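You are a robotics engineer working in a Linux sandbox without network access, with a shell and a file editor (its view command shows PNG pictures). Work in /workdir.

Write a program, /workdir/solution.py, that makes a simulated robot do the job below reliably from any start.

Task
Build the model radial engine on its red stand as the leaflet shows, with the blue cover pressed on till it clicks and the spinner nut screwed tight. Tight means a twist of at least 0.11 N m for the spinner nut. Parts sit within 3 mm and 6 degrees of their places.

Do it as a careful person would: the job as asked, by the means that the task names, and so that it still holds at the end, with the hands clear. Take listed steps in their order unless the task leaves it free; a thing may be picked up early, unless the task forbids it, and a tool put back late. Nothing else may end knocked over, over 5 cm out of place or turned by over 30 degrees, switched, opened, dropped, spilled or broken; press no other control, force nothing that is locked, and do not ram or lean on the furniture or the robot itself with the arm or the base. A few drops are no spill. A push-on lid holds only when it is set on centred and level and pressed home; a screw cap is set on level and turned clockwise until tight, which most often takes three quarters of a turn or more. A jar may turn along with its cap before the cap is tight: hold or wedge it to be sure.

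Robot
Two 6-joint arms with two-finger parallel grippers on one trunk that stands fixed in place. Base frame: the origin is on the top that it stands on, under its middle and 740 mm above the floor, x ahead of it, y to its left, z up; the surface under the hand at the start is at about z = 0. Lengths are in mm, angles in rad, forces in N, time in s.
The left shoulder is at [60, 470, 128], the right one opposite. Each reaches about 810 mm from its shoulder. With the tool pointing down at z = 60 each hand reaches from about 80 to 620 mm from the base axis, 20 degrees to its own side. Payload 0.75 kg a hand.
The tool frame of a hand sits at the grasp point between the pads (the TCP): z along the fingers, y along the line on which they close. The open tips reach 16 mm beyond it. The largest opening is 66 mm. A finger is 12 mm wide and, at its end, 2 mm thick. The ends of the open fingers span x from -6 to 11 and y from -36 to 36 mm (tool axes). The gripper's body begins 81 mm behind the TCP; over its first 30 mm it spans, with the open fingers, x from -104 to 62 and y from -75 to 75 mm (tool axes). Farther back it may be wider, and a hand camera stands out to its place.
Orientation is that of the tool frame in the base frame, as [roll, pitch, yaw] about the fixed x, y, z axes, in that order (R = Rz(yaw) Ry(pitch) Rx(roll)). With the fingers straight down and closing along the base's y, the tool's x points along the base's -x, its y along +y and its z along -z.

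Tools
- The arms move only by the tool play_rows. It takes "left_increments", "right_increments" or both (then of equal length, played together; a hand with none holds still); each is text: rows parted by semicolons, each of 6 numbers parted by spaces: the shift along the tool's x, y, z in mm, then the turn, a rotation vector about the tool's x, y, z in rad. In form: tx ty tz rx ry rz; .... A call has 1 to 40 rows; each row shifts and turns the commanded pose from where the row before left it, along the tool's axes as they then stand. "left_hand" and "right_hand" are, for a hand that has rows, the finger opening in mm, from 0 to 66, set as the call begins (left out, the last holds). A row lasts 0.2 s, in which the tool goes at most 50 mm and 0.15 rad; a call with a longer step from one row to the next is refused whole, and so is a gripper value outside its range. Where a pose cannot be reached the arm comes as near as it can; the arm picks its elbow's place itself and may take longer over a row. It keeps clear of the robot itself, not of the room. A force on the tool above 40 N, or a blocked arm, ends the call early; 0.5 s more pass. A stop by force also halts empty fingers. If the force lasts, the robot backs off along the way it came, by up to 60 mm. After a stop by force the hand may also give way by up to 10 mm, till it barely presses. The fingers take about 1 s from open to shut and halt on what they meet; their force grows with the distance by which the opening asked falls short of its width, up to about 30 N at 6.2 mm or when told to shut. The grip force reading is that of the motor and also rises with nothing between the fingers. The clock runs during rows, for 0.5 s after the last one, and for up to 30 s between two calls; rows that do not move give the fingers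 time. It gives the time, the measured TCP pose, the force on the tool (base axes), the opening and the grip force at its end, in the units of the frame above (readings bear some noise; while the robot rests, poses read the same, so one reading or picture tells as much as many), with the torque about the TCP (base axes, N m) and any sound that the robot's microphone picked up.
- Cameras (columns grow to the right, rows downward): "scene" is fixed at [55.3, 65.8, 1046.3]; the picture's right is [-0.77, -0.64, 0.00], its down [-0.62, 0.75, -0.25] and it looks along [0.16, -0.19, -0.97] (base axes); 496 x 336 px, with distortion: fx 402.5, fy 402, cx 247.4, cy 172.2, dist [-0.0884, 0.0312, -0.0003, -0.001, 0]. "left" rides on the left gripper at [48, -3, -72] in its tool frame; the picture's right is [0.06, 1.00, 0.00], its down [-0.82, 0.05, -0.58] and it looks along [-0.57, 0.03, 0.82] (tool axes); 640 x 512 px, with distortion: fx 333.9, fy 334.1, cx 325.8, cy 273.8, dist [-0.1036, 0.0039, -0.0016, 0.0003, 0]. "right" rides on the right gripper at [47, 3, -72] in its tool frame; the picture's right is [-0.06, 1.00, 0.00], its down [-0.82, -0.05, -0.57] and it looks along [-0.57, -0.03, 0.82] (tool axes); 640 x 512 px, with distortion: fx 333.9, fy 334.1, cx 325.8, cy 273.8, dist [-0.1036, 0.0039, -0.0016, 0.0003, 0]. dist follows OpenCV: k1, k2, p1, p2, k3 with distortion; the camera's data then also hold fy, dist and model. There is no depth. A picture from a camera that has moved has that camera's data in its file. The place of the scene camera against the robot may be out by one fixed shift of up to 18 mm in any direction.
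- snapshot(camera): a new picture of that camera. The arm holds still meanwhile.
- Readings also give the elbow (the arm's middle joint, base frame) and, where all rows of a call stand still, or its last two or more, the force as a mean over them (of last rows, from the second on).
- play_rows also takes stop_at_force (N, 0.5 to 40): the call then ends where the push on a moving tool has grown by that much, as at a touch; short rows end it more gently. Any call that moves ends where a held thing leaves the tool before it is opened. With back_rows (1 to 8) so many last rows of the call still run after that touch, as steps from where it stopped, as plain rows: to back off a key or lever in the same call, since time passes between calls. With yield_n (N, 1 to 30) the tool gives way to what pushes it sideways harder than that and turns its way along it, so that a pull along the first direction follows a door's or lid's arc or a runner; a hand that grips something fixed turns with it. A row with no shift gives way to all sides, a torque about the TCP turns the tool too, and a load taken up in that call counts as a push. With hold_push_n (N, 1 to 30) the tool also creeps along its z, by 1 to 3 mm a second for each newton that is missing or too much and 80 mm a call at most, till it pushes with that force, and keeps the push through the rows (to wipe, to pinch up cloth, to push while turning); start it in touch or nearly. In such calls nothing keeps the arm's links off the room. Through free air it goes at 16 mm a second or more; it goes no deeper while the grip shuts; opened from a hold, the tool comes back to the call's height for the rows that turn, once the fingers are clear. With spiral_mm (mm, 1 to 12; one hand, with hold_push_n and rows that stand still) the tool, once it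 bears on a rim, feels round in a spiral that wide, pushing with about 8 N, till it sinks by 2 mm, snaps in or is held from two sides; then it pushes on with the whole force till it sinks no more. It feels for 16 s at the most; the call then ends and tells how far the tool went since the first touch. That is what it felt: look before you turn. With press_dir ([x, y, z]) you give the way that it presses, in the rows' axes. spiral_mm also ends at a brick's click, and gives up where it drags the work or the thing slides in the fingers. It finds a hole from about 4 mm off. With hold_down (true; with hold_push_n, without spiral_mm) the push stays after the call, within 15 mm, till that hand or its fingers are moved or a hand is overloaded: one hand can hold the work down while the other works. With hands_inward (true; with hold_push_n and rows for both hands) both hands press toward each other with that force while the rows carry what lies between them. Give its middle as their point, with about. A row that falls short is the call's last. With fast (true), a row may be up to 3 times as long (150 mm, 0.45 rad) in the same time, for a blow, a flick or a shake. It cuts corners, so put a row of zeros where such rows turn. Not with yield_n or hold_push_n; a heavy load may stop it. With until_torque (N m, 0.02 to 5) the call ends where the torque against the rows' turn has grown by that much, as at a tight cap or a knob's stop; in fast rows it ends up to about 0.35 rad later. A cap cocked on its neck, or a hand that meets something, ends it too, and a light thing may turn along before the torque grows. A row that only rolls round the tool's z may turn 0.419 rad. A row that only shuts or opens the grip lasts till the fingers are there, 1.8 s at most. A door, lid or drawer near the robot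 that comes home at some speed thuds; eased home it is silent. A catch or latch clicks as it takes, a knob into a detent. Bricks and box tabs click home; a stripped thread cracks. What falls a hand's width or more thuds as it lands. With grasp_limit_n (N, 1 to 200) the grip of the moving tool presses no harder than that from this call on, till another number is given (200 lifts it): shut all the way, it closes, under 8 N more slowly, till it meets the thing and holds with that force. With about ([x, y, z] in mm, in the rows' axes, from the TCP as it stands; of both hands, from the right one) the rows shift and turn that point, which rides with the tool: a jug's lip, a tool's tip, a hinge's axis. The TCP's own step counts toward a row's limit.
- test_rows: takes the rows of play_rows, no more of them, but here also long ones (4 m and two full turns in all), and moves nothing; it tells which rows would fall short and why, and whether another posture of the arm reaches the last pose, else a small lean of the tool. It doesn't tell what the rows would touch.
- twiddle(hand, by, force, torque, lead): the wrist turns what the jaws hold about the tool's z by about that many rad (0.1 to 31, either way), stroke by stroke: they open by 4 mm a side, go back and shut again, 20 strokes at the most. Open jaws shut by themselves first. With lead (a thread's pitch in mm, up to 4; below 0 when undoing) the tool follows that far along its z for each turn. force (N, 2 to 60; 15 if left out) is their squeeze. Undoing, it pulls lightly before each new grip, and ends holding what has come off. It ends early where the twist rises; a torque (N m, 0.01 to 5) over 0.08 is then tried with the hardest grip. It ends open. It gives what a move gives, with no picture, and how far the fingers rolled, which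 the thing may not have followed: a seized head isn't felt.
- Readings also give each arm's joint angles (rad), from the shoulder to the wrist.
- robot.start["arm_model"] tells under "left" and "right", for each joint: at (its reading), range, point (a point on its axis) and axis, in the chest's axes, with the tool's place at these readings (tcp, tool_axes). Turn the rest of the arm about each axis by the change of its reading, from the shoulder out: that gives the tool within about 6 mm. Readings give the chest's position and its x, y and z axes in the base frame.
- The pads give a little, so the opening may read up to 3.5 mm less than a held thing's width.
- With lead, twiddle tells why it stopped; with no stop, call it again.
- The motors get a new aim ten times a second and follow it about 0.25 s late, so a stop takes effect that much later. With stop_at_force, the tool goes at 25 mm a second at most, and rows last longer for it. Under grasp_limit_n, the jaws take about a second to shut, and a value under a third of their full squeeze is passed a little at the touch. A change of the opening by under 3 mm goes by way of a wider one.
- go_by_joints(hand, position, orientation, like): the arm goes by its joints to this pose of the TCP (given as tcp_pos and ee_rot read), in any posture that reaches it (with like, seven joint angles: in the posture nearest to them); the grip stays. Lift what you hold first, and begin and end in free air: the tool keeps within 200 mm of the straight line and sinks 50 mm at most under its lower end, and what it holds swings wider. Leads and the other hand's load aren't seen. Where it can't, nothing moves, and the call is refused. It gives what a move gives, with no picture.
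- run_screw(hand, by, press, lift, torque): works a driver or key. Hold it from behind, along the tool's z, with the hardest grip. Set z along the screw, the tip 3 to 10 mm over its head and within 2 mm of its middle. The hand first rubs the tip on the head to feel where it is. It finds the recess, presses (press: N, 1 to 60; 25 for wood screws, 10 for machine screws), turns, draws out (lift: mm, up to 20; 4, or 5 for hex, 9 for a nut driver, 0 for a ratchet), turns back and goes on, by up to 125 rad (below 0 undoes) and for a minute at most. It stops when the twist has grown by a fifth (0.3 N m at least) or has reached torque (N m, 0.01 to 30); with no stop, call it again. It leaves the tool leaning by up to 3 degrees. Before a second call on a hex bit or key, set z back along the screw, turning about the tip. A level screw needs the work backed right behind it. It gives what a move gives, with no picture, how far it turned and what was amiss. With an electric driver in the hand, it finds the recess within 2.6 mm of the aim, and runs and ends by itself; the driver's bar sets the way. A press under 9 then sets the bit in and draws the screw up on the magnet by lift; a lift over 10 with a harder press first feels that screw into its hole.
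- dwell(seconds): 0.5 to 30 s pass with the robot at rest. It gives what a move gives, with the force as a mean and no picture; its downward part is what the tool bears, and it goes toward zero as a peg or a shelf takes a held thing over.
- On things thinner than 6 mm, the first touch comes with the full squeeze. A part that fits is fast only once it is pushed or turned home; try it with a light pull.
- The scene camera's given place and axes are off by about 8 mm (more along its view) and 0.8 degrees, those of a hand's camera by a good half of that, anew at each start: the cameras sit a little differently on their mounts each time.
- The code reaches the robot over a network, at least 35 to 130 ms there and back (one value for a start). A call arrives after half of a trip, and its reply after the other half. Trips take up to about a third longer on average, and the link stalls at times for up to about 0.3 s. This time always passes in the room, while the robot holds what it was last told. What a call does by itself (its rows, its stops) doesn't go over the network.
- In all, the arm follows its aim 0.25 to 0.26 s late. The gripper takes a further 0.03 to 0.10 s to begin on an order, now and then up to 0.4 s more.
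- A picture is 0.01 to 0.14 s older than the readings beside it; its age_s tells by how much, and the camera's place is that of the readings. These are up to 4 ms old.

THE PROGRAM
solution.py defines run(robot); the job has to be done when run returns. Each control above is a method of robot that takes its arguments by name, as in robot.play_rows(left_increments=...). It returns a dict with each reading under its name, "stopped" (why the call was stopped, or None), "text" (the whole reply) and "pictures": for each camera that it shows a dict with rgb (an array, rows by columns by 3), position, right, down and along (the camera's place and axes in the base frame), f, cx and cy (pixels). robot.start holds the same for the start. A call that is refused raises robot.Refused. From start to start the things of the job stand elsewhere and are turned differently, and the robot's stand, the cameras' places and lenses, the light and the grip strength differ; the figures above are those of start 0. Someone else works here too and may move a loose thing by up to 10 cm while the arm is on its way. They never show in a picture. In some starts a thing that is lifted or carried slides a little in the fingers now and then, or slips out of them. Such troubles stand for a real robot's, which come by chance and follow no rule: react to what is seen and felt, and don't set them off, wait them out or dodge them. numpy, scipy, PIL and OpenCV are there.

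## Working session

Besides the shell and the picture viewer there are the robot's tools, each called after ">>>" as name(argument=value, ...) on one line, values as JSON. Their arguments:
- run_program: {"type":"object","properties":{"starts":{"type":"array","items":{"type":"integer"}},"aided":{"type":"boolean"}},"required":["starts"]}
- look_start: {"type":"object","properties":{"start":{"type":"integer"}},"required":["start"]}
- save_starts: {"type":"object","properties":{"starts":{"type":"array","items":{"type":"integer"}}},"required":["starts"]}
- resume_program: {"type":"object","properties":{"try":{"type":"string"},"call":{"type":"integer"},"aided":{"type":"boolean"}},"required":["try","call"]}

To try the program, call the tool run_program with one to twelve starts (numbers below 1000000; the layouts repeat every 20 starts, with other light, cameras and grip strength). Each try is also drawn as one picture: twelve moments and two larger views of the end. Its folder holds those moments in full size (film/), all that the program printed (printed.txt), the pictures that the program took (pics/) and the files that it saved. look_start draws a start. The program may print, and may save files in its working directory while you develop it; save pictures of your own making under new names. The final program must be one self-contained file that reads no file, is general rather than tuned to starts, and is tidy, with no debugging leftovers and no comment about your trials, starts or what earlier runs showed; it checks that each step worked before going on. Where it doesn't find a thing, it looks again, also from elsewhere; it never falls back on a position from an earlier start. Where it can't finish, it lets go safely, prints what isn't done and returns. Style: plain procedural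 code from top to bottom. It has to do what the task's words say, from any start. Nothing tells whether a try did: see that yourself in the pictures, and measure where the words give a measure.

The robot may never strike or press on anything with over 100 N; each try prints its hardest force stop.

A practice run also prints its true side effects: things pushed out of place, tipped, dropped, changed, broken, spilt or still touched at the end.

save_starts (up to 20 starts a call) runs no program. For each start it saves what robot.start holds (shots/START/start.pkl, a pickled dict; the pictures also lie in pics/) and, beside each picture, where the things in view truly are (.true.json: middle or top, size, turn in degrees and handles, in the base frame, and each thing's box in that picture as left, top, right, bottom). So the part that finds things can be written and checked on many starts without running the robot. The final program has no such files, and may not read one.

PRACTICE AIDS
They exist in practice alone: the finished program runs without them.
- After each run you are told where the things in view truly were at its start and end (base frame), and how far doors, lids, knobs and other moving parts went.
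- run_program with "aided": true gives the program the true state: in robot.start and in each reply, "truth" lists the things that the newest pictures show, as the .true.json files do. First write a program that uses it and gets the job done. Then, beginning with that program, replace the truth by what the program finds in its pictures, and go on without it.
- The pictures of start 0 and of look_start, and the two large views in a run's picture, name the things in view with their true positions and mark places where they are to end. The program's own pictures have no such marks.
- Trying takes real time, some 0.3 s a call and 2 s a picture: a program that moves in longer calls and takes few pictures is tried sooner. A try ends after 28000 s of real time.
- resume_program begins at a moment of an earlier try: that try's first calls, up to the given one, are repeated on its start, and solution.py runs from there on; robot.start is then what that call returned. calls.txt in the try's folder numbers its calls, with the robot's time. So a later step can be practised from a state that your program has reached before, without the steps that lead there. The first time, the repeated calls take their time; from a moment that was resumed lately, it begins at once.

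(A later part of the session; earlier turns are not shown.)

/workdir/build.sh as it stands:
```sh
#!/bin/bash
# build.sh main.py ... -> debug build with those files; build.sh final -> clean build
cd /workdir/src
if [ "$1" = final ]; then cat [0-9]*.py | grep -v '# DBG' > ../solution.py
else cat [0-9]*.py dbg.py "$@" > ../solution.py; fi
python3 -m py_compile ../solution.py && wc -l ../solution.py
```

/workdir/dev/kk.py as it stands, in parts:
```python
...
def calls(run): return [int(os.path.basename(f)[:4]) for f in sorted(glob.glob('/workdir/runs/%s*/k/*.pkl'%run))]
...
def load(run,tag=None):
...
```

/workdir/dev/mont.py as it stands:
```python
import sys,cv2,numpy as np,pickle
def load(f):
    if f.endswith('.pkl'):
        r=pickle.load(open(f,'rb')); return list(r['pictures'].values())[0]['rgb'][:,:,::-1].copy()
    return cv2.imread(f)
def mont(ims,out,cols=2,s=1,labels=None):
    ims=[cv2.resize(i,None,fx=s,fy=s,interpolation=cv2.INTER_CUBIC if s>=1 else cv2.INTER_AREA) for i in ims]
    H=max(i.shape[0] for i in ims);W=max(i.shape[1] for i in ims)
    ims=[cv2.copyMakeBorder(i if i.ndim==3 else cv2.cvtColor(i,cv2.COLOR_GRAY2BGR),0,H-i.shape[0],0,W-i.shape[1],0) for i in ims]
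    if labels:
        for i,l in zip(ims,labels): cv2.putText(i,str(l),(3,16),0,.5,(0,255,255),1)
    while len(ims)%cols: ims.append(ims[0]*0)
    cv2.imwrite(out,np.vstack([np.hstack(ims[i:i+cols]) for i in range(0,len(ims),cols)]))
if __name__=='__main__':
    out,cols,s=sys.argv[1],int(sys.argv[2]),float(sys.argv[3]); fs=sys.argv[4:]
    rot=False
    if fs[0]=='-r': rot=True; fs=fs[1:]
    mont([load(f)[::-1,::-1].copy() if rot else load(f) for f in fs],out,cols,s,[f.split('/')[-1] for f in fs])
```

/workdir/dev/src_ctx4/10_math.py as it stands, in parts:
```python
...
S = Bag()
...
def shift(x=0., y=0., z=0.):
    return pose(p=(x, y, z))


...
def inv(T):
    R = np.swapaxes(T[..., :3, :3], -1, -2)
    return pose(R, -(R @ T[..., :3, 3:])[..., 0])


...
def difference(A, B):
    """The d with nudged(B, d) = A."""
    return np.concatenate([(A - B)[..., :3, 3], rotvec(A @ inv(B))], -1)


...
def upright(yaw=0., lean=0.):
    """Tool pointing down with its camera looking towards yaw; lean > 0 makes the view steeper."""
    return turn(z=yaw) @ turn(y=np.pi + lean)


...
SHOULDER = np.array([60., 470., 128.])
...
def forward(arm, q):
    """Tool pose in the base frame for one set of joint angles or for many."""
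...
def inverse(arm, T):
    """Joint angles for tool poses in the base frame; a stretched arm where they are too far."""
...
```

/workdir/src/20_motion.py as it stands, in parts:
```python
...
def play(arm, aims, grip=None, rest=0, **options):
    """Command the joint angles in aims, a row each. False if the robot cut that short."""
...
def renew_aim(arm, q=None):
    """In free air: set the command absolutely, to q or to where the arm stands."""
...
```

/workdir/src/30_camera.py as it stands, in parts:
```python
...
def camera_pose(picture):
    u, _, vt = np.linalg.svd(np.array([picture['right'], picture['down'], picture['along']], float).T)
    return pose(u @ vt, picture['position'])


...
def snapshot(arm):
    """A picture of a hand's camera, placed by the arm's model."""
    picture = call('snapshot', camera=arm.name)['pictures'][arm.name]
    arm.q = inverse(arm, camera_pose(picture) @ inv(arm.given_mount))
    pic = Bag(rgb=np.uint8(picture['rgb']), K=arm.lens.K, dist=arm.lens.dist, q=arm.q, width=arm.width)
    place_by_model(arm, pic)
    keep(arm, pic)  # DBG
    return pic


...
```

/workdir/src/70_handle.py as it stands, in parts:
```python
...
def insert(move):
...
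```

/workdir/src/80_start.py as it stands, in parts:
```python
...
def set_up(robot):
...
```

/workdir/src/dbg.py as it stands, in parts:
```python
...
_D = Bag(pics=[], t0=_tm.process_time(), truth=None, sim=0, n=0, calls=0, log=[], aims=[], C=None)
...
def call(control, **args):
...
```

```bash
cd /workdir; cat > /tmp/g.py <<'E'
from kk import *
import json
for run in ('013_start41','013_start52','013_start56'):
    log,aims=pickle.load(open('/workdir/runs/%s/log.pkl'%run,'rb'))
    L={(l[0],l[2]):l for l in log}
    for name,side in (('left',1),('right',-1)):
        arm=Bag(shoulder=SHOULDER*[1,side,1])
        As=[];Bs=[];cs=[];qs=[]
        for c in calls(run):
            d=pickle.load(open('/workdir/runs/%s/k/%04d.pkl'%(run,c),'rb'))
            if d['arm']!=name or (c-1,name) not in L: continue
            given=d['given']
            As.append(forward(arm,L[c-1,name][5])); Bs.append(forward(arm,d['q'])@given); cs.append(c); qs.append(d['q'])
        As=np.array(As);Bs=np.array(Bs)
        y=(Bs-As)[:,:3,3].ravel()
        X=np.concatenate([As[:,:3,:3],np.tile(np.eye(3),(len(As),1,1))],2).reshape(-1,6)
        f=least_squares(lambda x:X@x-y,np.zeros(6),loss='soft_l1',f_scale=.2)
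        r=f.fun.reshape(-1,3)
        print(run,name,f.x,'resid med',np.median(np.abs(r),0),'sd',r.std(0))
        if run=='013_start41' and name=='right':
            for c,rr,q in list(zip(cs,r,qs))[:40]: print(c,rr,q)
E
./py /tmp/g.py
```

```text
013_start41 left [ 47.47  -2.82 -71.55   0.63   0.78  -1.78] resid med [0.1  0.12 0.11] sd [0.16 0.16 0.17]
013_start41 right [ 47.51   2.85 -71.61  -1.82  -0.37   0.41] resid med [0.09 0.13 0.12] sd [0.15 0.18 0.17]
19 [ 0.06  0.05 -0.01] [ 0.74 -0.05  1.78  0.38  1.08 -0.15]
21 [-0.02  0.06 -0.29] [ 1.31  0.28  1.34 -0.42  1.32  0.43]
23 [-0.01  0.19 -0.3 ] [0.67 0.57 0.82 0.57 1.65 1.19]
25 [ 0.17 -0.08  0.17] [0.87 0.22 1.44 0.12 2.04 0.83]
27 [-0.02 -0.12 -0.19] [ 0.6  -0.36  2.02  0.23  1.12  2.66]
29 [-0.06  0.06 -0.34] [ 1.77 -0.24  1.91 -0.16  1.14  2.57]
31 [0.1  0.18 0.13] [-0.08  0.25  1.38  0.54  1.31  2.57]
34 [ 0.01  0.03 -0.06] [ 0.77  0.17  1.92  0.01  0.9  -1.5 ]
40 [-0.09  0.09 -0.07] [ 0.78  0.2   1.89  0.01  0.89 -1.47]
42 [-0.16  0.2   0.13] [ 1.02  0.54  1.03  0.01  1.39 -1.82]
44 [0.12 0.05 0.02] [ 1.03  0.56  1.36 -0.04  0.98 -1.75]
53 [-0.15 -0.34  0.15] [ 0.99  0.56  1.37  0.11  0.93 -1.87]
58 [ 0.06  0.19 -0.11] [ 0.98  0.49  1.39  0.09  1.   -1.87]
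332 [-0.15 -0.1   0.08] [0.93 0.67 1.08 0.18 1.71 0.49]
339 [-0.02 -0.01 -0.3 ] [0.93 0.62 1.18 0.18 1.65 0.5 ]
342 [ 0.17 -0.21 -0.06] [ 1.09  0.74  0.66 -0.15  1.48 -2.55]
344 [-0.17  0.15 -0.23] [ 1.09  0.73  0.72 -0.16  1.44 -2.54]
353 [ 0.   -0.01 -0.09] [ 1.09  0.73  0.74 -0.17  1.42 -2.54]
355 [0.15 0.16 0.26] [ 1.08  0.7   0.85 -0.16  1.32 -2.55]
364 [0.04 0.12 0.09] [ 1.08  0.71  0.86 -0.15  1.3  -2.54]
371 [-0.13 -0.12 -0.3 ] [ 1.09  0.68  0.9  -0.15  1.32 -2.55]
373 [-0.05 -0.1   0.05] [ 0.91  0.42  1.54  0.    1.54 -0.05]
381 [ 0.02  0.31 -0.33] [ 0.88  0.38  1.6   0.04  1.48 -0.08]
383 [ 0.16 -0.1  -0.04] [ 1.08  0.75  0.66 -0.13  1.49 -2.55]
385 [-0.22 -0.09 -0.26] [ 1.09  0.75  0.69 -0.14  1.46 -2.55]
393 [ 0.28 -0.17  0.27] [ 1.09  0.73  0.75 -0.14  1.43 -2.55]
395 [-0.32 -0.14  0.35] [ 1.08  0.73  0.88 -0.15  1.31 -2.54]
407 [-0.06 -0.02 -0.14] [0.76 0.23 1.48 0.33 1.24 0.34]
409 [-0.04  0.04  0.04] [ 1.1   0.69  0.71 -0.33  1.8   0.37]
425 [0.18 0.1  0.21] [0.6  0.2  1.51 0.38 1.7  0.95]
427 [ 0.13 -0.27  0.09] [ 1.1  -0.24  2.03  0.33  1.02  2.39]
429 [-0.16 -0.23 -0.07] [ 0.65  0.06  1.7  -0.35  1.61 -1.04]
431 [-0.32  0.29 -0.09] [ 0.68  0.73  0.67 -0.42  1.81 -1.48]
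433 [ 0.09 -0.22  0.3 ] [ 1.86  0.03  1.75 -0.39  1.52 -1.2 ]
443 [-0.16 -0.04  0.04] [0.76 0.24 1.46 0.33 1.24 0.34]
445 [ 0.24 -0.18 -0.03] [ 1.1   0.68  0.73 -0.33  1.8   0.37]
461 [-0.17  0.15 -0.02] [ 0.91  0.43  1.17 -0.18  1.94 -0.51]
463 [-0.26  0.22 -0.07] [ 1.03 -0.24  2.03 -0.35  1.59 -1.01]
465 [ 0.04 -0.26  0.18] [0.94 0.2  1.6  0.59 1.34 0.9 ]
467 [-0.1  -0.14 -0.02] [-0.31 -0.38  2.16  0.46  1.45  1.38]
013_start52 left [ 47.45  -2.84 -71.5    0.29   0.56  -1.1 ] resid med [0.1 0.1 0.1] sd [0.17 0.15 0.27]
013_start52 right [ 47.49   2.91 -71.32  -1.24  -0.41   0.49] resid med [0.08 0.11 0.05] sd [0.13 0.16 0.14]
013_start56 left [ 47.51  -2.89 -71.48   0.24   0.83  -1.62] resid med [0.1  0.12 0.15] sd [0.15 0.16 0.19]
013_start56 right [ 47.49   2.83 -71.59  -1.43  -0.95   0.4 ] resid med [0.11 0.12 0.12] sd [0.15 0.17 0.15]
```

```bash
cd /workdir
cat > /tmp/g.py <<'E'
from kk import *
run='013_start41'
log,aims=pickle.load(open('/workdir/runs/%s/log.pkl'%run,'rb'))
L={(l[0],l[2]):l for l in log}
np.set_printoptions(precision=1, suppress=True, linewidth=190, formatter={'float':lambda v:'%6.1f'%v})
def show(name,c0,c1):
    i=0 if name=='left' else 1
    prev=None;pa=None
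    for c in range(c0,c1+1):
        if (c,name) not in L: print(c,'snap'); continue
        q=L[c,name][5]; a=aims[c][i]
        if prev is not None:
            print(c,'daim',(a-pa)*1e3,'dq',(q-prev)*1e3,'lag',(q-a)*1e3)
        prev=q;pa=a
    print()
show('right',41,54)
show('left',94,107)
show('left',123,136)
E
./py /tmp/g.py
```

```text
42 snap
43 daim [  18.6   23.1  339.8  -53.0 -416.4   70.7] dq [  16.0   18.8  331.0  -49.0 -413.7   63.2] lag [  -2.4    1.4    1.3    2.8    6.9   -5.0]
44 snap
45 daim [ -51.0  -50.0    4.6  123.7  -22.0 -116.6] dq [ -45.9  -11.5    8.8  116.7  -26.9 -108.3] lag [   2.7   39.9    5.5   -4.3    2.0    3.3]
46 daim [   2.8   39.4   -1.9   30.3   18.6   -7.0] dq [  -0.6   -0.1    5.5   30.4   11.6   -4.9] lag [  -0.7    0.4   12.9   -4.2   -4.9    5.4]
47 daim [  -0.6  -21.2    5.5    1.6  -15.8   -3.3] dq [   0.0   -0.4    1.3    3.4   -3.0   -8.7] lag [  -0.1   21.2    8.7   -2.4    7.9   -0.1]
48 daim [   0.0   -0.4    1.3   -7.0   -4.8   10.0] dq [   0.2    1.0    3.3   -2.0  -14.4    6.8] lag [   0.1   22.5   10.7    2.7   -1.8   -3.2]
49 daim [   0.2    1.0    3.3    4.3    7.0   -7.5] dq [  -0.2   -0.9    1.5    6.7    7.7  -12.3] lag [  -0.3   20.7    8.9    5.1   -1.1   -8.0]
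50 daim [  -0.2   -0.9    1.5   -5.8   -9.6   10.2] dq [  -0.3    0.3   -0.2   -8.7   -2.6   12.9] lag [  -0.4   21.8    7.2    2.1    5.9   -5.2]
51 daim [  -0.3    0.3   -0.2    6.4   -2.5   -8.9] dq [   0.5    0.3   -1.3   -1.7   -1.6    1.0] lag [   0.3   21.9    6.2   -6.0    6.8    4.6]
52 daim [   0.5   35.8   -1.3    1.9   -4.7    1.7] dq [  -0.6   12.6    1.0    3.9  -13.9   -3.4] lag [  -0.7   -1.3    8.5   -4.0   -2.4   -0.4]
53 snap
54 daim [   5.5   -0.3    9.6  -25.5  -18.8   -3.3] dq [   2.5    5.8    0.4  -18.5  -11.0    1.1] lag [  -3.7    4.8   -0.7    2.9    5.5    4.0]

95 snap
96 daim [  -9.6  -50.9   60.3   12.5  -65.6   15.7] dq [  -6.9   -1.5   44.2    9.6  -56.9   12.1] lag [   2.9   48.9   -3.7   -0.9    7.6   -3.8]
97 snap
98 daim [   3.1   -6.1  -12.2    0.3   -1.0  -10.4] dq [   0.4  -12.2    1.4   -0.6   -4.5   -2.4] lag [   0.1   42.8    9.9   -1.8    4.1    4.2]
99 daim [  -0.9   40.5    2.7    4.8    9.1   -1.1] dq [  -0.8    0.0    0.2    9.5   -1.7   -4.7] lag [   0.1    2.3    7.3    2.8   -6.8    0.6]
100 daim [  -0.8    4.9    0.2   -5.9    2.5    7.0] dq [   0.2    5.0    3.7   -6.4    3.4    8.1] lag [   1.1    2.5   10.8    2.3   -5.8    1.7]
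101 daim [   0.2  -21.5    3.7    5.1  -16.4   -6.4] dq [  -0.2   -1.3    1.9    0.4   -5.1   -5.2] lag [   0.8   22.7    9.0   -2.3    5.5    2.9]
102 daim [  -0.2   -1.3    1.9    1.2   -3.0   -0.2] dq [   0.8    1.4    1.9   -2.5  -11.6    0.6] lag [   1.8   25.4    9.0   -6.0   -3.1    3.7]
103 daim [   0.8  -22.3    1.9    1.8   10.8    3.4] dq [  -0.6   -0.5   -1.2   10.9    7.6   -1.1] lag [   0.3   47.2    6.0    3.1   -6.3   -0.7]
104 daim [  -0.6   -3.3   -1.2   -7.9    0.7    0.1] dq [   0.8   -5.8   -0.7   -6.7    1.1    2.6] lag [   1.7   44.7    6.5    4.3   -5.9    1.8]
105 daim [   0.8   61.6   -0.7   -1.8  -12.2   -0.4] dq [  -1.3   18.4    3.6   -2.5   -8.4   -2.0] lag [  -0.4    1.5   10.7    3.6   -2.1    0.2]
106 snap
107 daim [   0.1   28.9    0.3    5.2  -10.7   11.1] dq [   1.2   21.6    2.0   -2.6  -10.1    9.8] lag [   0.7   -5.8   12.5   -4.2   -1.5   -1.2]

124 snap
125 daim [  -9.4  -39.0   39.2    1.9  -36.3  -13.1] dq [  -9.6    1.0   20.6    1.6  -24.6   -7.1] lag [   1.1   50.5  -16.1   -1.3   16.9    3.7]
126 snap
127 daim [   0.8   20.7  -12.8   11.8   -2.7   -4.8] dq [  -0.1   -1.3   12.9    9.8  -23.7   -5.5] lag [   0.1   28.5    9.6   -3.3   -4.2    3.0]
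128 daim [   0.2  -19.8    2.0    0.8   13.2   -1.1] dq [  -0.7   -2.4    1.7    1.3    6.0   -4.6] lag [  -0.8   45.9    9.4   -2.8  -11.3   -0.5]
129 daim [  -0.7   -3.8    1.7    1.4    1.8   11.9] dq [   0.5   -0.9    0.0    3.5    7.7    6.6] lag [   0.4   48.8    7.7   -0.7   -5.4   -5.8]
130 daim [   0.5   -3.0    0.0  -10.1  -10.5  -10.6] dq [   0.6   -2.7    0.7  -10.2   -0.5   -4.1] lag [   0.5   49.1    8.3   -0.8    4.6    0.7]
131 daim [   0.6   22.4    0.7    5.9   -6.6    9.7] dq [  -0.6    0.9   -4.0    1.4   -2.3    5.6] lag [  -0.7   27.5    3.6   -5.2    8.9   -3.4]
132 daim [  -0.6    0.9   -4.0    5.4    4.9   -9.1] dq [   1.3   -0.2   -0.4    4.9   -5.1    2.8] lag [   1.2   26.5    7.2   -5.8   -1.2    8.5]
133 daim [   1.3   -0.2   -0.4  -12.2   12.0   -5.8] dq [  -0.5   -0.1    0.8   -7.1    4.5  -13.9] lag [  -0.6   26.6    8.4   -0.7   -8.7    0.5]
134 daim [  -0.5   37.8    0.8    9.2  -15.2   13.4] dq [   0.9   19.3   -2.5    4.6   -3.8   13.0] lag [   0.8    8.0    5.1   -5.4    2.7    0.0]
135 snap
136 daim [  -0.1   22.6    8.9    1.7  -17.8  -15.3] dq [  -0.3   13.6   10.3    2.1  -18.3  -12.7] lag [   0.6   -1.1    6.5   -5.0    2.1    2.7]
```

```bash
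cd /workdir; cat > /tmp/g.py <<'E'
from kk import *
np.set_printoptions(precision=1, suppress=True, linewidth=190, formatter={'float':lambda v:'%6.1f'%v})
for run in ('013_start41','013_start52','013_start56'):
    log,aims=pickle.load(open('/workdir/runs/%s/log.pkl'%run,'rb'))
    L={(l[0],l[2]):l for l in log}
    for i,name in enumerate(('left','right')):
        arm=Bag(shoulder=SHOULDER*[1,1-2*i,1])
        cs=sorted(c for c,n in L if n==name)
        still=[];grip=[];mv=[[],[],[],[],[],[]]
        for a,b in zip(cs,cs[1:]):
            da=aims[b][i]-aims[a][i]; do=aims[b][1-i]-aims[a][1-i]; dq=L[b,name][5]-L[a,name][5]
            d=difference(forward(arm,L[b,name][5]),forward(arm,L[a,name][5]))
            if not da.any():
                (still if do.any() or abs(L[b,name][7]-L[a,name][7])<2 else grip).append(np.r_[dq*1e3,d[:3]*10])
            elif L[b,name][3]=='play_rows':
                lag=L[b,name][5]-aims[b][i]
                for j in range(6):
                    if abs(dq[j])>.005 and abs(da).max()<.06: mv[j].append(-lag[j]*np.sign(dq[j])*1e3)
        print(run,name,'other arm moves',len(still),np.std(still,0))
        print('      grip only',len(grip),np.std(grip,0))
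        print('   lag mean',np.array([np.mean(m) for m in mv]),'sd',np.array([np.std(m) for m in mv]),[len(m) for m in mv])
E
./py /tmp/g.py; ls dev; ls runs
```

```text
013_start41 left other arm moves 161 [   0.8    0.8    1.0    0.5    0.7    1.0    2.2    1.3    2.2]
      grip only 16 [   0.7    1.4    2.2    2.4    2.8    2.2    4.6    2.4    2.2]
   lag mean [   1.6   12.8    0.0    0.8    1.5    1.0] sd [   2.7   17.4   11.7    3.1    5.4    4.1] [10, 48, 22, 56, 83, 65]
013_start41 right other arm moves 307 [   0.6    0.7    0.9    0.4    0.6    0.8    1.8    1.2    1.8]
      grip only 6 [   1.4    1.4    1.1    1.4    4.0    2.1    8.0    8.2    6.4]
   lag mean [   2.2   17.8   -7.6    0.8   -1.1    0.2] sd [   3.4   25.3   14.5    2.7    6.4    2.9] [3, 17, 16, 14, 24, 16]
013_start52 left other arm moves 72 [   0.5    0.7    0.8    0.4    0.5    0.4    1.5    0.8    2.1]
      grip only 10 [   0.9    0.7    1.5    3.4    2.1    4.3    3.7    4.5    6.5]
   lag mean [   3.1   22.5  -10.8    0.8   -1.1    1.6] sd [   2.0   21.1   17.1    3.5    7.2    3.4] [10, 61, 61, 47, 103, 57]
013_start52 right other arm moves 227 [   0.4    0.4    0.6    0.3    0.4    0.5    1.0    1.1    1.1]
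      grip only 4 [   0.1    0.4    1.7    0.2    4.4    0.6    2.3    4.3    4.5]
   lag mean [   nan    5.9   -6.7    1.1   -1.5    2.0] sd [   nan   27.8   10.3    3.4   10.9    3.4] [0, 15, 11, 10, 28, 18]
013_start56 left other arm moves 145 [   0.5    0.6    0.8    0.4    0.6    0.6    1.8    1.0    2.0]
      grip only 7 [   0.7    1.1    3.0    2.4    1.8    2.6    4.7    5.7    9.7]
   lag mean [   4.8   11.7    3.0    1.6    2.0    0.9] sd [   0.1   18.0   16.9    3.6    4.6    2.1] [2, 10, 4, 9, 17, 8]
013_start56 right other arm moves 86 [   0.9    0.7    1.1    0.4    0.6    1.1    1.7    1.5    3.1]
      grip only 8 [   0.5    2.2    0.7    3.2    3.5    4.4    2.5    9.7   12.8]
   lag mean [   3.5   13.6    4.7    2.3    3.4    1.5] sd [   2.1   23.1    7.7    3.8    6.7    6.9] [10, 28, 14, 34, 44, 38]
base0.py
cal4.py
data.py
dims.py
fitkin.py
geo.py
h.py
kin.py
kin12.pkl
kin3.pkl
kk.py
models.pkl
mont.py
pics4.pkl
poses.pkl
recal.py
resid.py
sight.pkl
src_ctx4
testfind.py
testplan.py
truthfit.py
x1.py
x2.py
x3.py
x4.py
xc.py
zoom.py
002_start4
003_start6
004_start16
005_start12
005_start3
006_start14
007_start16
008_start16
009_start16
010_start20
010_start23
011_start21
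011_start22
011_start24
011_start25
011_start29
011_start32
011_start33
011_start35
011_start36
011_start38
012_start16
013_start41
013_start52
013_start56
numpy/_core/fromnumeric.py:3860: RuntimeWarning: Mean of empty slice.
  return _methods._mean(a, axis=axis, dtype=dtype,
numpy/_core/_methods.py:144: RuntimeWarning: invalid value encountered in scalar divide
  ret = ret.dtype.type(ret / rcount)
numpy/_core/_methods.py:222: RuntimeWarning: Degrees of freedom <= 0 for slice
  ret = _var(a, axis=axis, dtype=dtype, out=out, ddof=ddof,
numpy/_core/_methods.py:180: RuntimeWarning: invalid value encountered in divide
  arrmean = um.true_divide(arrmean, div, out=arrmean,
numpy/_core/_methods.py:214: RuntimeWarning: invalid value encountered in scalar divide
  ret = ret.dtype.type(ret / rcount)
```

```bash
cd /workdir; python3 - <<'E'
import re
p='src/30_camera.py'
s=open(p).read()
s=s.replace("    arm.q = inverse(arm, camera_pose(picture) @ inv(arm.given_mount))\n","")
open(p,'w').write(s)
E
cat > dev/x5.py <<'E'

def run(robot):
    set_up(robot)
    arm = S.arms[0]
    q0 = inverse(arm, shift(330, 130, 160) @ upright(2.5))
    renew_aim(arm, q0)
    base = arm.aim.copy()
    out = {}
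    def rec(tag):
        out.setdefault(tag, []).append(np.r_[arm.q, arm.aim, _D.sim])
    d = np.array([.012, .04, .025, .02, .02, .02])
    def gbj(aim):
        T = forward(arm, aim)
        like = np.insert(aim * [-arm.side, 1, 1, -arm.side, 1, -arm.side], 2, 0)
        call('go_by_joints', hand=arm.name, position=T[:3, 3].tolist(), like=like.tolist(), orientation=Rotation.from_matrix(T[:3, :3]).as_euler('xyz').tolist())
        arm.aim = aim
    for i in range(14):
        play(arm, [base + d * (-1) ** i]); rec('one row')
    for i in range(14):
        play(arm, [base + d * (-1) ** i], rest=2); rec('row+2')
    for i in range(14):
        play(arm, list(np.linspace(arm.aim, base + d * (-1) ** i, 7)[1:])); rec('6 rows')
    for i in range(14):
        gbj(base + d * (-1) ** i); rec('gbj')
        call('dwell', seconds=.5); rec('gbj dwell')
    for i in range(14):
        play(arm, [base + d * (-1) ** i], stop_at_force=40); rec('force')
        call('dwell', seconds=.5); rec('force dwell')
    for i in range(14):
        play(arm, [arm.aim]); rec('zero')
    for i in range(14):
        play(arm, [base + d * (-1) ** i], fast=True); rec('fast')
        call('dwell', seconds=.5); rec('fast dwell')
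    _pk.dump(out, open('out.pkl', 'wb'))
    print(_D.last['text'][:900])
E
./build.sh ../dev/x5.py
```

```text
1833 ../solution.py
```

>>> run_program(starts=[41])

```text
start 41: the program crashed; ended at 10 s after 5 calls; force stops 0; side effects: none; picture: runs/014_start41/film.png
truly, at the start (base frame, mm): exhaust ring middle [401.0, -146.0, 23.0], turned -90.0 degrees; finned cylinder middle [154.0, 258.0, 14.0], turned -74.0 degrees; finned cylinder middle [372.0, 245.0, 26.0], turned 99.0 degrees; finned cylinder middle [172.0, 193.0, 18.0], turned -162.0 degrees; finned cylinder middle [240.0, 368.0, 14.0], turned -131.0 degrees; finned cylinder middle [462.0, 203.0, 25.0], turned -70.0 degrees; finned cylinder middle [372.0, 177.0, 25.0], turned 165.0 degrees; finned cylinder middle [472.0, 352.0, 14.0], turned -40.0 degrees; ignition ring middle [289.0, -182.0, 23.0], turned -90.0 degrees; gear housing middle [170.0, 45.0, 9.0], turned 40.0 degrees; wooden propeller middle [159.0, -127.0, 6.0], turned -87.0 degrees; hub spacer middle [223.0, -78.0, 22.0], turned -90.0 degrees; blue cover middle [293.0, -86.0, 28.0], turned -90.0 degrees; spinner nut middle [223.0, -134.0, 30.0], turned -90.0 degrees; crankcase middle [373.0, 50.0, 73.0], turned -90.0 degrees; engine project board middle [335.0, 50.0, 13.0], turned -90.0 degrees
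truly, at the end (base frame, mm): exhaust ring middle [401.0, -146.0, 23.0], turned -90.0 degrees; finned cylinder middle [154.0, 258.0, 14.0], turned -74.0 degrees; finned cylinder middle [372.0, 245.0, 26.0], turned 99.0 degrees; finned cylinder middle [172.0, 193.0, 18.0], turned -162.0 degrees; finned cylinder middle [240.0, 368.0, 14.0], turned -131.0 degrees; finned cylinder middle [462.0, 203.0, 25.0], turned -70.0 degrees; finned cylinder middle [372.0, 177.0, 25.0], turned 165.0 degrees; finned cylinder middle [472.0, 352.0, 14.0], turned -40.0 degrees; ignition ring middle [289.0, -182.0, 23.0], turned -90.0 degrees; gear housing middle [170.0, 45.0, 9.0], turned 40.0 degrees; wooden propeller middle [159.0, -127.0, 6.0], turned -87.0 degrees; hub spacer middle [223.0, -78.0, 22.0], turned -90.0 degrees; blue cover middle [293.0, -86.0, 28.0], turned -90.0 degrees; spinner nut middle [223.0, -134.0, 30.0], turned -90.0 degrees; crankcase middle [373.0, 50.0, 73.0], turned -90.0 degrees; engine project board middle [335.0, 50.0, 13.0], turned -90.0 degrees
Traceback (most recent call last):
  File "solution.py", line 1816, in run
    play(arm, [base + d * (-1) ** i]); rec('one row')
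    ~~~~^^^^^^^^^^^^^^^^^^^^^^^^^^^^^
  File "solution.py", line 401, in play
    reply = call('play_rows', **args, **options)
  File "solution.py", line 1781, in call
    r = _call(control, **args)
  File "solution.py", line 344, in call
    reply = getattr(S.robot, control)(**args)
Refused: row 1 steps farther than a row can; nothing moved
```

```bash
cd /workdir; sed -i 's/d = np.array(\[.012, .04, .025, .02, .02, .02\])/d = np.array([.01, .035, -.025, .015, .018, -.015])/' dev/x5.py; ./build.sh ../dev/x5.py
```

```text
1833 ../solution.py
```

>>> run_program(starts=[41], aided=true)

```text
start 41: the program ran to its end; ended at 168 s after 143 calls; force stops 0; side effects: none; picture: runs/015_start41/film.png
truly, at the start (base frame, mm): exhaust ring middle [401.0, -146.0, 23.0], turned -90.0 degrees; finned cylinder middle [154.0, 258.0, 14.0], turned -74.0 degrees; finned cylinder middle [372.0, 245.0, 26.0], turned 99.0 degrees; finned cylinder middle [172.0, 193.0, 18.0], turned -162.0 degrees; finned cylinder middle [240.0, 368.0, 14.0], turned -131.0 degrees; finned cylinder middle [462.0, 203.0, 25.0], turned -70.0 degrees; finned cylinder middle [372.0, 177.0, 25.0], turned 165.0 degrees; finned cylinder middle [472.0, 352.0, 14.0], turned -40.0 degrees; ignition ring middle [289.0, -182.0, 23.0], turned -90.0 degrees; gear housing middle [170.0, 45.0, 9.0], turned 40.0 degrees; wooden propeller middle [159.0, -127.0, 6.0], turned -87.0 degrees; hub spacer middle [223.0, -78.0, 22.0], turned -90.0 degrees; blue cover middle [293.0, -86.0, 28.0], turned -90.0 degrees; spinner nut middle [223.0, -134.0, 30.0], turned -90.0 degrees; crankcase middle [373.0, 50.0, 73.0], turned -90.0 degrees; engine project board middle [335.0, 50.0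, 13.0], turned -90.0 degrees
truly, at the end (base frame, mm): exhaust ring middle [401.0, -146.0, 23.0], turned -90.0 degrees; finned cylinder middle [154.0, 258.0, 14.0], turned -74.0 degrees; finned cylinder middle [372.0, 245.0, 26.0], turned 99.0 degrees; finned cylinder middle [172.0, 193.0, 18.0], turned -162.0 degrees; finned cylinder middle [240.0, 368.0, 14.0], turned -131.0 degrees; finned cylinder middle [462.0, 203.0, 25.0], turned -70.0 degrees; finned cylinder middle [372.0, 177.0, 25.0], turned 165.0 degrees; finned cylinder middle [472.0, 352.0, 14.0], turned -40.0 degrees; ignition ring middle [289.0, -182.0, 23.0], turned -90.0 degrees; gear housing middle [170.0, 45.0, 9.0], turned 40.0 degrees; wooden propeller middle [159.0, -127.0, 6.0], turned -87.0 degrees; hub spacer middle [223.0, -78.0, 22.0], turned -90.0 degrees; blue cover middle [293.0, -86.0, 28.0], turned -90.0 degrees; spinner nut middle [223.0, -134.0, 30.0], turned -90.0 degrees; crankcase middle [373.0, 50.0, 73.0], turned -90.0 degrees; engine project board middle [335.0, 50.0, 13.0], turned -90.0 degrees
time_s: 167.9
left_tcp_pos: [323.1, 128.2, 161.0]
left_ee_rot: [3.128, -0.01, -0.66]
left_force: [11.5, -13.7, 3.1]
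left_mean force: [12.07, -14.02, 3.03]
left_ft_torque: [0.42, 0.19, 0.0]
left_grip_width: 65.9
left_finger_force: 0.1
left_joint angles: [0.909, 0.25, 0.0, 1.466, 0.01, 1.412, -2.894]
left_elbow: [140.9, 365.9, 403.9]
right_tcp_pos: [250.4, -409.9, 261.1]
right_ee_rot: [3.14, 0.005, -2.843]
right_force: [-0.3, 0.8, 1.2]
right_mean force: [0.27, 0.05, -0.15]
right_ft_torque: [0.01, 0.04, 0.0]
right_grip_width: 65.9
right_finger_force: 0.0
right_joint angles: [0.304, -0.524, 0.0, 1.95, 0.002, 1.71, 0.003]
right_elbow: [-33.9, -499.1, 418.1]
chest position: [-0.0, -0.0, 127.9]
chest axes: [[1.0, 0.0, 0.0], [0.0, 1.0, 0.0], [0.0, 0.0, 1.0]]
```

```bash
cd /workdir; cat > /tmp/g.py <<'E'
from kk import *
np.set_printoptions(precision=1, suppress=True, linewidth=190, formatter={'float':lambda v:'%6.1f'%v})
out=pickle.load(open('/workdir/runs/015_start41/out.pkl','rb'))
arm=Bag(shoulder=SHOULDER)
for k,v in out.items():
    v=np.array(v); lag=(v[:,:6]-v[:,6:12])*1e3
    T=forward(arm,v[:,:6]); 
    print('%-12s'%k,'dt %.1f'%np.diff(v[:,12]).mean())
    for par in (0,1):
        l=lag[2+par::2]; print('     lag',l.mean(0),'sd',l.std(0,ddof=1),' tcp sd x10',T[2+par::2,:3,3].std(0,ddof=1)*10)
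print(np.array(out['zero'])[:,:6]*1e3-np.array(out['zero'])[0,:6]*1e3)
E
./py /tmp/g.py
```

```text
one row      dt 0.8
     lag [  -1.9   -2.0   19.9   -2.3   -7.9    7.0] sd [   1.3    4.2    8.4    1.3    6.5    3.2]  tcp sd x10 [   7.1   10.0   13.0]
     lag [   5.2   39.6   -0.3    3.9    5.4   -4.2] sd [   1.7    4.2    5.6    2.2    4.0    3.8]  tcp sd x10 [   7.7    6.6   10.7]
row+2        dt 1.2
     lag [  -4.8    4.1    9.8   -0.4   -1.6    2.3] sd [   2.8    2.6    3.3    2.8    2.6    4.4]  tcp sd x10 [  10.8    6.1    6.9]
     lag [   1.4   41.2   -5.5    3.5    9.5   -5.4] sd [   2.2    3.7    5.2    1.8    4.1    1.7]  tcp sd x10 [  11.3    7.6   10.0]
6 rows       dt 1.8
     lag [  -4.4    0.2   15.2   -2.4   -5.3    3.2] sd [   2.3    1.4    2.9    1.0    2.4    2.7]  tcp sd x10 [   6.2    7.6    5.0]
     lag [   1.1   39.2   -4.7    3.2    9.8   -7.5] sd [   1.3    2.7    3.3    2.0    2.2    2.1]  tcp sd x10 [   5.1    5.2    6.5]
gbj          dt 2.0
     lag [  -4.1    0.5   16.6   -1.7   -7.5    3.9] sd [   1.1    1.0    1.6    2.1    1.5    3.4]  tcp sd x10 [   3.0    2.7    2.4]
     lag [   4.0   41.3   -3.8    3.5    7.0   -4.7] sd [   1.2    0.5    1.1    1.9    1.8    3.3]  tcp sd x10 [   2.3    2.8    1.4]
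gbj dwell    dt 2.0
     lag [  -3.1    3.2   13.9   -1.1   -6.4    3.9] sd [   1.5    1.0    1.5    2.6    2.5    3.5]  tcp sd x10 [   2.9    2.5    1.5]
     lag [   3.4   40.0   -2.3    2.5    6.0   -2.6] sd [   1.1    1.1    1.6    2.3    2.5    2.6]  tcp sd x10 [   4.1    4.1    1.7]
force        dt 2.7
     lag [  -4.4    0.2   12.3   -2.1   -2.6    2.2] sd [   3.7    4.5    4.4    3.1    5.5    4.3]  tcp sd x10 [  13.5    6.8   12.0]
     lag [   0.7   39.1   -5.1    6.5   11.1   -6.0] sd [   2.9    3.6    3.6    1.1    3.6    2.9]  tcp sd x10 [  14.0    4.6   10.6]
force dwell  dt 2.7
     lag [  -3.7    0.9   11.5   -2.1   -2.7    2.1] sd [   4.1    4.9    5.3    3.4    5.9    4.9]  tcp sd x10 [  14.4    6.4   12.3]
     lag [   0.1   38.3   -4.2    6.5   10.9   -5.6] sd [   2.9    4.1    3.8    1.1    3.8    2.3]  tcp sd x10 [  14.7    4.4   11.7]
zero         dt 0.8
     lag [  -2.0   31.7    1.3    6.2    9.3   -7.0] sd [   0.3    1.7    1.7    0.5    1.7    0.8]  tcp sd x10 [   2.3    0.0    2.2]
     lag [  -2.2   31.4    1.3    6.2    9.6   -6.8] sd [   0.3    1.8    1.7    0.5    1.5    0.9]  tcp sd x10 [   2.6    0.0    2.8]
fast         dt 2.0
     lag [  -3.1   -2.2   19.6   -3.8   -8.5    3.8] sd [   2.1    5.7    9.7    1.6    5.5    4.0]  tcp sd x10 [  14.1    8.9    7.2]
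     lag [   2.5   40.3   -1.0    5.1    5.0   -5.6] sd [   2.1    7.3   12.1    1.9    7.8    2.1]  tcp sd x10 [  11.7   13.5    6.6]
fast dwell   dt 2.0
     lag [  -2.6    1.0   16.8   -2.8   -7.4    3.1] sd [   1.9    5.7    9.8    2.0    5.7    4.3]  tcp sd x10 [  13.3    9.5    6.6]
     lag [   2.1   37.9    1.7    2.3    3.5   -2.5] sd [   2.2    7.8   12.3    1.5    7.5    2.7]  tcp sd x10 [  12.6   14.5    4.6]
[[   0.0    0.0    0.0    0.0    0.0    0.0]
 [  -0.6   -0.8    0.1    0.0    0.7   -0.6]
 [  -0.6   -1.3    0.5    0.0    0.8   -0.6]
 [  -0.8   -1.5    0.5    0.0    1.0   -0.8]
 [  -0.8   -1.5    0.5    0.0    1.0   -0.8]
 [  -1.0   -1.8    0.6    0.0    1.2   -1.0]
 [  -1.4   -3.4    2.5    0.5   -1.1   -1.4]
 [  -1.6   -3.6    2.5    0.5   -0.9   -1.6]
 [  -1.1   -3.7    3.3   -0.5   -1.8   -1.0]
 [  -1.3   -4.0    3.4   -0.5   -1.6   -1.2]
 [  -1.3   -4.0    3.1   -0.5   -1.3   -1.2]
 [  -1.5   -4.2    3.1   -0.5   -1.0    0.6]
 [  -1.2   -5.8    5.0   -1.0   -3.6    0.9]
 [  -1.6   -6.3    4.8   -1.0   -2.8    0.6]]
```

```bash
cd /workdir; cat > /tmp/g.py <<'E'
from kk import *
np.set_printoptions(precision=1, suppress=True, linewidth=190, formatter={'float':lambda v:'%6.1f'%v})
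out=pickle.load(open('/workdir/runs/015_start41/out.pkl','rb'))
arm=Bag(shoulder=SHOULDER)
g=np.array(out['gbj']); ref=[g[2+p::2,:6].mean(0) for p in (0,1)]
print('step',difference(forward(arm,g[0,6:12]),forward(arm,g[1,6:12]))*[1,1,1,1e3,1e3,1e3])
for k in ('one row','row+2','6 rows','gbj','force'):
    v=np.array(out[k]); print(k)
    for i,r in enumerate(v):
        print('   ',(r[:6]-ref[i%2])*1e3,' ',difference(forward(arm,r[:6]),forward(arm,ref[i%2]))*[1,1,1,1e3,1e3,1e3])
E
./py /tmp/g.py
```

```text
step [  16.1    3.3  -15.5   61.9   12.1   46.6]
one row
    [   0.2   -1.1    0.9    2.1    2.6    0.7]   [  -0.1    0.9    0.2    3.2   -0.1   -0.7]
    [  -2.2    1.2   -4.3    4.1    6.0   -5.0]   [  -0.2    0.0    0.8    4.8   -1.4    2.2]
    [   3.4    0.2   -5.4    0.7    9.2    5.1]   [   0.9    1.4    1.5    3.6    2.1   -1.7]
    [   0.6   -7.4    5.9    3.9   -2.8   -1.1]   [   0.1    1.5    1.5   -1.0   -5.7    1.2]
    [   1.9   -5.4    2.1    0.6    0.1    3.5]   [   0.3    1.1    1.7   -2.1   -2.4   -1.7]
    [   1.6   -4.8    8.2    1.4   -6.3   -0.7]   [   0.2    1.3   -0.3   -1.4   -2.9    2.2]
    [   2.4   -8.2   17.8    0.1  -10.8    4.9]   [  -0.7    2.5   -1.7   -1.0   -0.8   -2.7]
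    [  -0.5   -1.9    9.0    1.2   -4.9   -2.8]   [  -0.8    1.0   -1.8    2.4    0.4    2.2]
    [   3.0   -4.5    7.9   -2.7   -2.3    5.0]   [  -0.4    1.7   -0.4   -0.8    2.9   -1.6]
    [  -0.5   -1.3    3.8   -1.5   -2.0   -0.5]   [  -0.8    0.1   -0.5   -0.6    1.5    0.2]
    [  -0.2    0.7    0.6   -1.6   -0.8   -3.3]   [  -0.3   -0.3   -0.5   -0.6    1.5    3.3]
    [   3.9    0.2   -0.5   -2.1    2.8    8.0]   [   0.7    1.1    0.1    0.7    3.1   -3.8]
    [   2.6    2.5   -3.1   -0.8    2.2    3.4]   [   1.0    0.3   -0.2    0.8    1.7   -0.7]
    [   2.0    4.8   -5.4   -0.0    3.6   -0.2]   [   1.1   -0.1   -0.4    2.3    1.8    2.2]
row+2
    [   0.8    4.8   -6.2   -1.1    4.0   -2.3]   [   0.6   -0.6   -0.3    1.4    2.5    3.3]
    [  -3.6    5.7   -5.4   -1.0    2.4    0.4]   [  -0.8   -1.9   -0.8    1.5    2.4   -3.8]
    [  -3.5    6.4   -9.1    2.7    6.5   -5.1]   [  -0.1   -1.5   -0.1    4.6    0.1    1.3]
    [  -1.1    5.0   -9.8   -2.7    6.0   -0.9]   [   0.0   -1.7    0.8   -0.7    2.9    0.2]
    [   3.6    6.2  -10.3   -3.6    8.1    0.8]   [   1.3   -0.3    0.3    0.9    5.3    3.4]
    [  -1.1   -4.6    3.4    2.7   -2.5    0.4]   [  -0.3    0.4    1.0   -1.2   -4.3   -1.8]
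    [   1.8    5.3   -8.2    1.7    3.2    2.3]   [   1.8   -0.5    0.1    1.3   -1.1   -0.7]
    [  -2.2    3.1   -4.0    0.5    1.9   -0.5]   [  -0.3   -1.1   -0.1    1.0    0.3   -1.8]
    [  -1.6    2.2   -3.7    0.9    4.6    2.0]   [  -0.4   -0.4    0.1    3.0    1.3   -3.7]
    [  -0.8    0.9   -1.5   -0.1    3.5    1.0]   [  -0.5    0.0    0.1    2.3    1.8   -1.8]
    [  -0.9    1.1   -7.7    5.0    9.8   -0.7]   [   0.4    0.4    1.8    5.7   -1.8   -0.7]
    [  -5.1   -3.2   -2.9   -0.8    7.8   -0.3]   [  -2.5   -0.7    2.3    0.9    1.7   -4.8]
    [  -3.2    0.6   -1.9    1.0    3.7   -8.6]   [  -1.1   -0.6    0.3    2.4    0.5    5.3]
    [  -5.8   -1.6    4.2    0.5   -1.7   -4.0]   [  -2.4   -0.9   -0.5    1.0    0.3   -1.8]
6 rows
    [  -0.1    4.9   -9.3   -0.6    5.1   -1.3]   [   0.7   -1.2    0.6    0.2    0.9    1.3]
    [  -3.8   -5.9   10.1    1.8   -8.1   -6.2]   [  -1.7    0.0   -0.4   -2.0   -3.7    2.2]
    [   3.8   -1.1    1.6   -0.5    0.2    3.5]   [   0.9    1.3    0.0    0.2    0.9    0.3]
    [  -1.9   -1.8   -2.5    1.0    3.4   -4.2]   [  -0.6   -0.3    1.6   -0.2   -1.3    2.2]
    [   0.9   -2.5    1.9   -1.9   -1.2    1.8]   [  -0.2    0.2    0.5   -2.6    0.4   -0.6]
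    [  -2.4    0.5   -4.0   -3.0    5.6   -0.2]   [  -1.4   -0.9    1.0   -0.1    3.7   -1.8]
    [  -2.1    1.3   -1.9    1.1    2.9   -3.5]   [  -0.6   -0.4    0.0    2.4    0.5    1.3]
    [  -4.9   -1.6   -1.8    1.0    2.5   -5.2]   [  -1.6   -1.1    1.3   -0.2   -1.3    0.2]
    [  -0.9   -0.7   -0.7   -1.5    1.9   -2.0]   [  -0.7   -0.3    0.5   -0.6    1.5    1.3]
    [  -2.6   -1.0   -3.4   -2.5    4.6   -0.5]   [  -1.4   -0.9    1.5   -1.3    2.1   -1.8]
    [  -1.1    0.9   -4.8   -0.6    4.6   -2.3]   [  -0.3   -0.6    1.0    0.2    0.9    1.3]
    [  -1.8   -1.7    2.3    0.5    0.3   -4.1]   [  -1.0    0.1    0.1    1.0    0.3    2.2]
    [  -2.2    0.3   -4.5   -0.6    5.0   -1.4]   [  -0.8   -0.8    1.2    0.2    0.9   -0.7]
    [  -4.4   -7.3    3.9    1.5    0.4   -2.8]   [  -2.1    0.0    2.0   -1.4   -2.9   -1.8]
gbj
    [   0.4    0.9   -0.7   -0.0   -1.4   -3.0]   [   0.4   -0.3   -0.2   -1.0   -0.8    3.3]
    [  -0.2   -0.2    0.5   -0.1   -1.5    1.7]   [   0.0   -0.2   -0.0   -1.0   -0.7   -1.8]
    [   0.8   -1.5    1.1   -2.9   -1.6    1.8]   [  -0.2   -0.2    0.3   -3.4    1.0   -0.6]
    [  -1.3   -0.8    1.0    2.9   -0.7   -1.9]   [  -0.1    0.1    0.1    1.4   -2.6    0.2]
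    [  -0.8   -0.7    2.1    1.4   -0.1    0.6]   [  -0.4    0.3   -0.3    1.8   -0.3   -1.7]
    [   1.4    0.6   -1.4   -1.8    2.2   -0.6]   [   0.1    0.2    0.2    0.1    2.3    2.2]
    [  -1.6    1.1   -1.7    2.3    2.1   -5.2]   [  -0.2   -0.2    0.0    2.6   -0.9    3.3]
    [   0.9    0.5   -0.9    0.4    1.4    0.6]   [   0.3    0.3    0.1    1.0    0.3    0.2]
    [   1.2    0.9   -1.8   -0.5    1.5    4.9]   [   0.4    0.1    0.1    0.2    0.9   -3.7]
    [   0.2    0.3   -0.6   -0.5    1.1    2.1]   [  -0.1    0.0    0.1    0.2    0.9   -1.8]
    [  -0.2   -0.0    1.0    1.6   -0.7   -1.8]   [   0.1    0.2   -0.3    1.3   -1.1    1.3]
    [  -1.7   -0.4    0.7    1.0   -1.4   -5.0]   [  -0.4   -0.4   -0.0   -0.2   -1.3    3.2]
    [   0.8    0.2   -0.7   -2.0   -1.2   -0.3]   [   0.2   -0.4    0.1   -2.6    0.4    1.4]
    [   0.6   -0.2    1.1   -2.0   -2.6    4.8]   [   0.0   -0.3   -0.2   -2.6    0.5   -3.8]
force
    [  -2.5    4.9   -3.0    3.3   -0.1   -6.2]   [   0.2   -1.0   -1.3    3.5   -1.5    3.3]
    [  -1.9    1.4    5.9    3.9  -11.7   -2.6]   [   0.5   -0.8   -2.3   -1.0   -5.7    0.2]
    [   2.2    7.3   -8.6   -2.5    1.4    1.2]   [   1.6   -1.3   -0.7   -1.4    2.0    1.4]
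    [   2.0   -0.8    0.6    1.4   -2.7    3.7]   [   1.1    0.4    0.2   -1.4   -2.9   -1.8]
    [   3.2    0.4   -6.4   -2.5    6.2    0.3]   [   0.9    0.3    1.7   -1.4    2.0    3.4]
    [  -4.1    2.1   -7.3    4.4    7.1   -3.0]   [  -0.5   -0.9    1.3    4.2   -2.2   -1.8]
    [   3.5   -3.7    2.3   -3.3   -2.9    4.6]   [   0.6    0.6    0.9   -5.4   -0.0   -0.6]
    [  -3.0    1.3   -3.4    4.1    5.1   -1.8]   [  -0.5   -0.2    0.5    4.8   -1.4   -1.8]
    [  -4.7   -5.6    0.1    4.3    3.5   -6.6]   [  -1.5   -0.1    2.4    1.1   -4.7    1.3]
    [  -4.3   -6.5   -1.2    2.9    7.2    0.1]   [  -1.9    0.3    3.2    1.4   -2.6   -4.8]
    [  -4.1   -1.2   -6.9    2.4   12.9   -4.5]   [  -1.6   -0.1    2.6    5.2    1.0    0.3]
    [  -6.5   -5.4    3.0    2.4    3.9   -2.0]   [  -2.9   -0.1    1.5    2.6   -1.0   -4.8]
    [  -1.7    1.0   -6.5   -1.2    8.2   -4.8]   [  -0.8   -0.6    1.5    1.4    2.5    3.3]
    [  -4.2   -4.0    0.2    2.7    4.2   -4.8]   [  -1.7    0.0    1.7    2.0   -1.8    0.2]
```

```bash
cd /workdir
cat > dev/x5.py <<'E'

def run(robot):
    set_up(robot)
    arm = S.arms[0]
    out = {}
    def rec(tag):
        out.setdefault(tag, []).append(np.r_[arm.q, arm.aim, _D.sim])
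    def gbj(aim):
        T = forward(arm, aim)
        like = np.insert(aim * [-arm.side, 1, 1, -arm.side, 1, -arm.side], 2, 0)
        call('go_by_joints', hand=arm.name, position=T[:3, 3].tolist(), like=like.tolist(), orientation=Rotation.from_matrix(T[:3, :3]).as_euler('xyz').tolist())
        arm.aim = aim
    q0 = inverse(arm, shift(373, 80, 170) @ upright(2.5, .15))
    renew_aim(arm, q0)
    base = arm.aim.copy()
    for i in range(12):
        gbj(base); rec('same')
    for i in range(24):
        gbj(base + np.array([0, 0, 0, 1, 1, 1]) * .002 * (6 - abs(i - 6) if i < 18 else i - 24)); rec('ramp')
    for i in range(16):
        gbj(base + np.array([0, 0, 0, 1, 1, 1]) * .015 * (-1) ** i); rec('wrist')
    for i in range(16):
        gbj(base + np.array([0, .006 * i, 0, 0, -.002 * i, 0])); rec('down')
    call('dwell', seconds=.5); rec('down')
    call('dwell', seconds=2); rec('down')
    call('dwell', seconds=5); rec('down')
    for i in range(16):
        play(arm, [arm.aim + np.array([0, 0, 0, 1, 1, 1]) * .015 * (-1) ** i * (2 if i else 1)], rest=1); rec('wrist rows')
    for i in range(16):
        play(arm, [arm.aim + np.array([0, .006, 0, 0, -.002, 0])], rest=1); rec('down rows')
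    _pk.dump(out, open('out.pkl', 'wb'))
E
./build.sh ../dev/x5.py
```

```text
1829 ../solution.py
```

>>> run_program(starts=[41], aided=true)

```text
start 41: the program ran to its end; ended at 108 s after 106 calls; force stops 0; side effects: none; picture: runs/016_start41/film.png
truly, at the start (base frame, mm): exhaust ring middle [401.0, -146.0, 23.0], turned -90.0 degrees; finned cylinder middle [154.0, 258.0, 14.0], turned -74.0 degrees; finned cylinder middle [372.0, 245.0, 26.0], turned 99.0 degrees; finned cylinder middle [172.0, 193.0, 18.0], turned -162.0 degrees; finned cylinder middle [240.0, 368.0, 14.0], turned -131.0 degrees; finned cylinder middle [462.0, 203.0, 25.0], turned -70.0 degrees; finned cylinder middle [372.0, 177.0, 25.0], turned 165.0 degrees; finned cylinder middle [472.0, 352.0, 14.0], turned -40.0 degrees; ignition ring middle [289.0, -182.0, 23.0], turned -90.0 degrees; gear housing middle [170.0, 45.0, 9.0], turned 40.0 degrees; wooden propeller middle [159.0, -127.0, 6.0], turned -87.0 degrees; hub spacer middle [223.0, -78.0, 22.0], turned -90.0 degrees; blue cover middle [293.0, -86.0, 28.0], turned -90.0 degrees; spinner nut middle [223.0, -134.0, 30.0], turned -90.0 degrees; crankcase middle [373.0, 50.0, 73.0], turned -90.0 degrees; engine project board middle [335.0, 50.0, 13.0], turned -90.0 degrees
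truly, at the end (base frame, mm): exhaust ring middle [401.0, -146.0, 23.0], turned -90.0 degrees; finned cylinder middle [154.0, 258.0, 14.0], turned -74.0 degrees; finned cylinder middle [372.0, 245.0, 26.0], turned 99.0 degrees; finned cylinder middle [172.0, 193.0, 18.0], turned -162.0 degrees; finned cylinder middle [240.0, 368.0, 14.0], turned -131.0 degrees; finned cylinder middle [462.0, 203.0, 25.0], turned -70.0 degrees; finned cylinder middle [372.0, 177.0, 25.0], turned 165.0 degrees; finned cylinder middle [472.0, 352.0, 14.0], turned -40.0 degrees; ignition ring middle [289.0, -182.0, 23.0], turned -90.0 degrees; gear housing middle [170.0, 45.0, 9.0], turned 40.0 degrees; wooden propeller middle [159.0, -127.0, 6.0], turned -87.0 degrees; hub spacer middle [223.0, -78.0, 22.0], turned -90.0 degrees; blue cover middle [293.0, -86.0, 28.0], turned -90.0 degrees; spinner nut middle [223.0, -134.0, 30.0], turned -90.0 degrees; crankcase middle [373.0, 50.0, 73.0], turned -90.0 degrees; engine project board middle [335.0, 50.0, 13.0], turned -90.0 degrees
```

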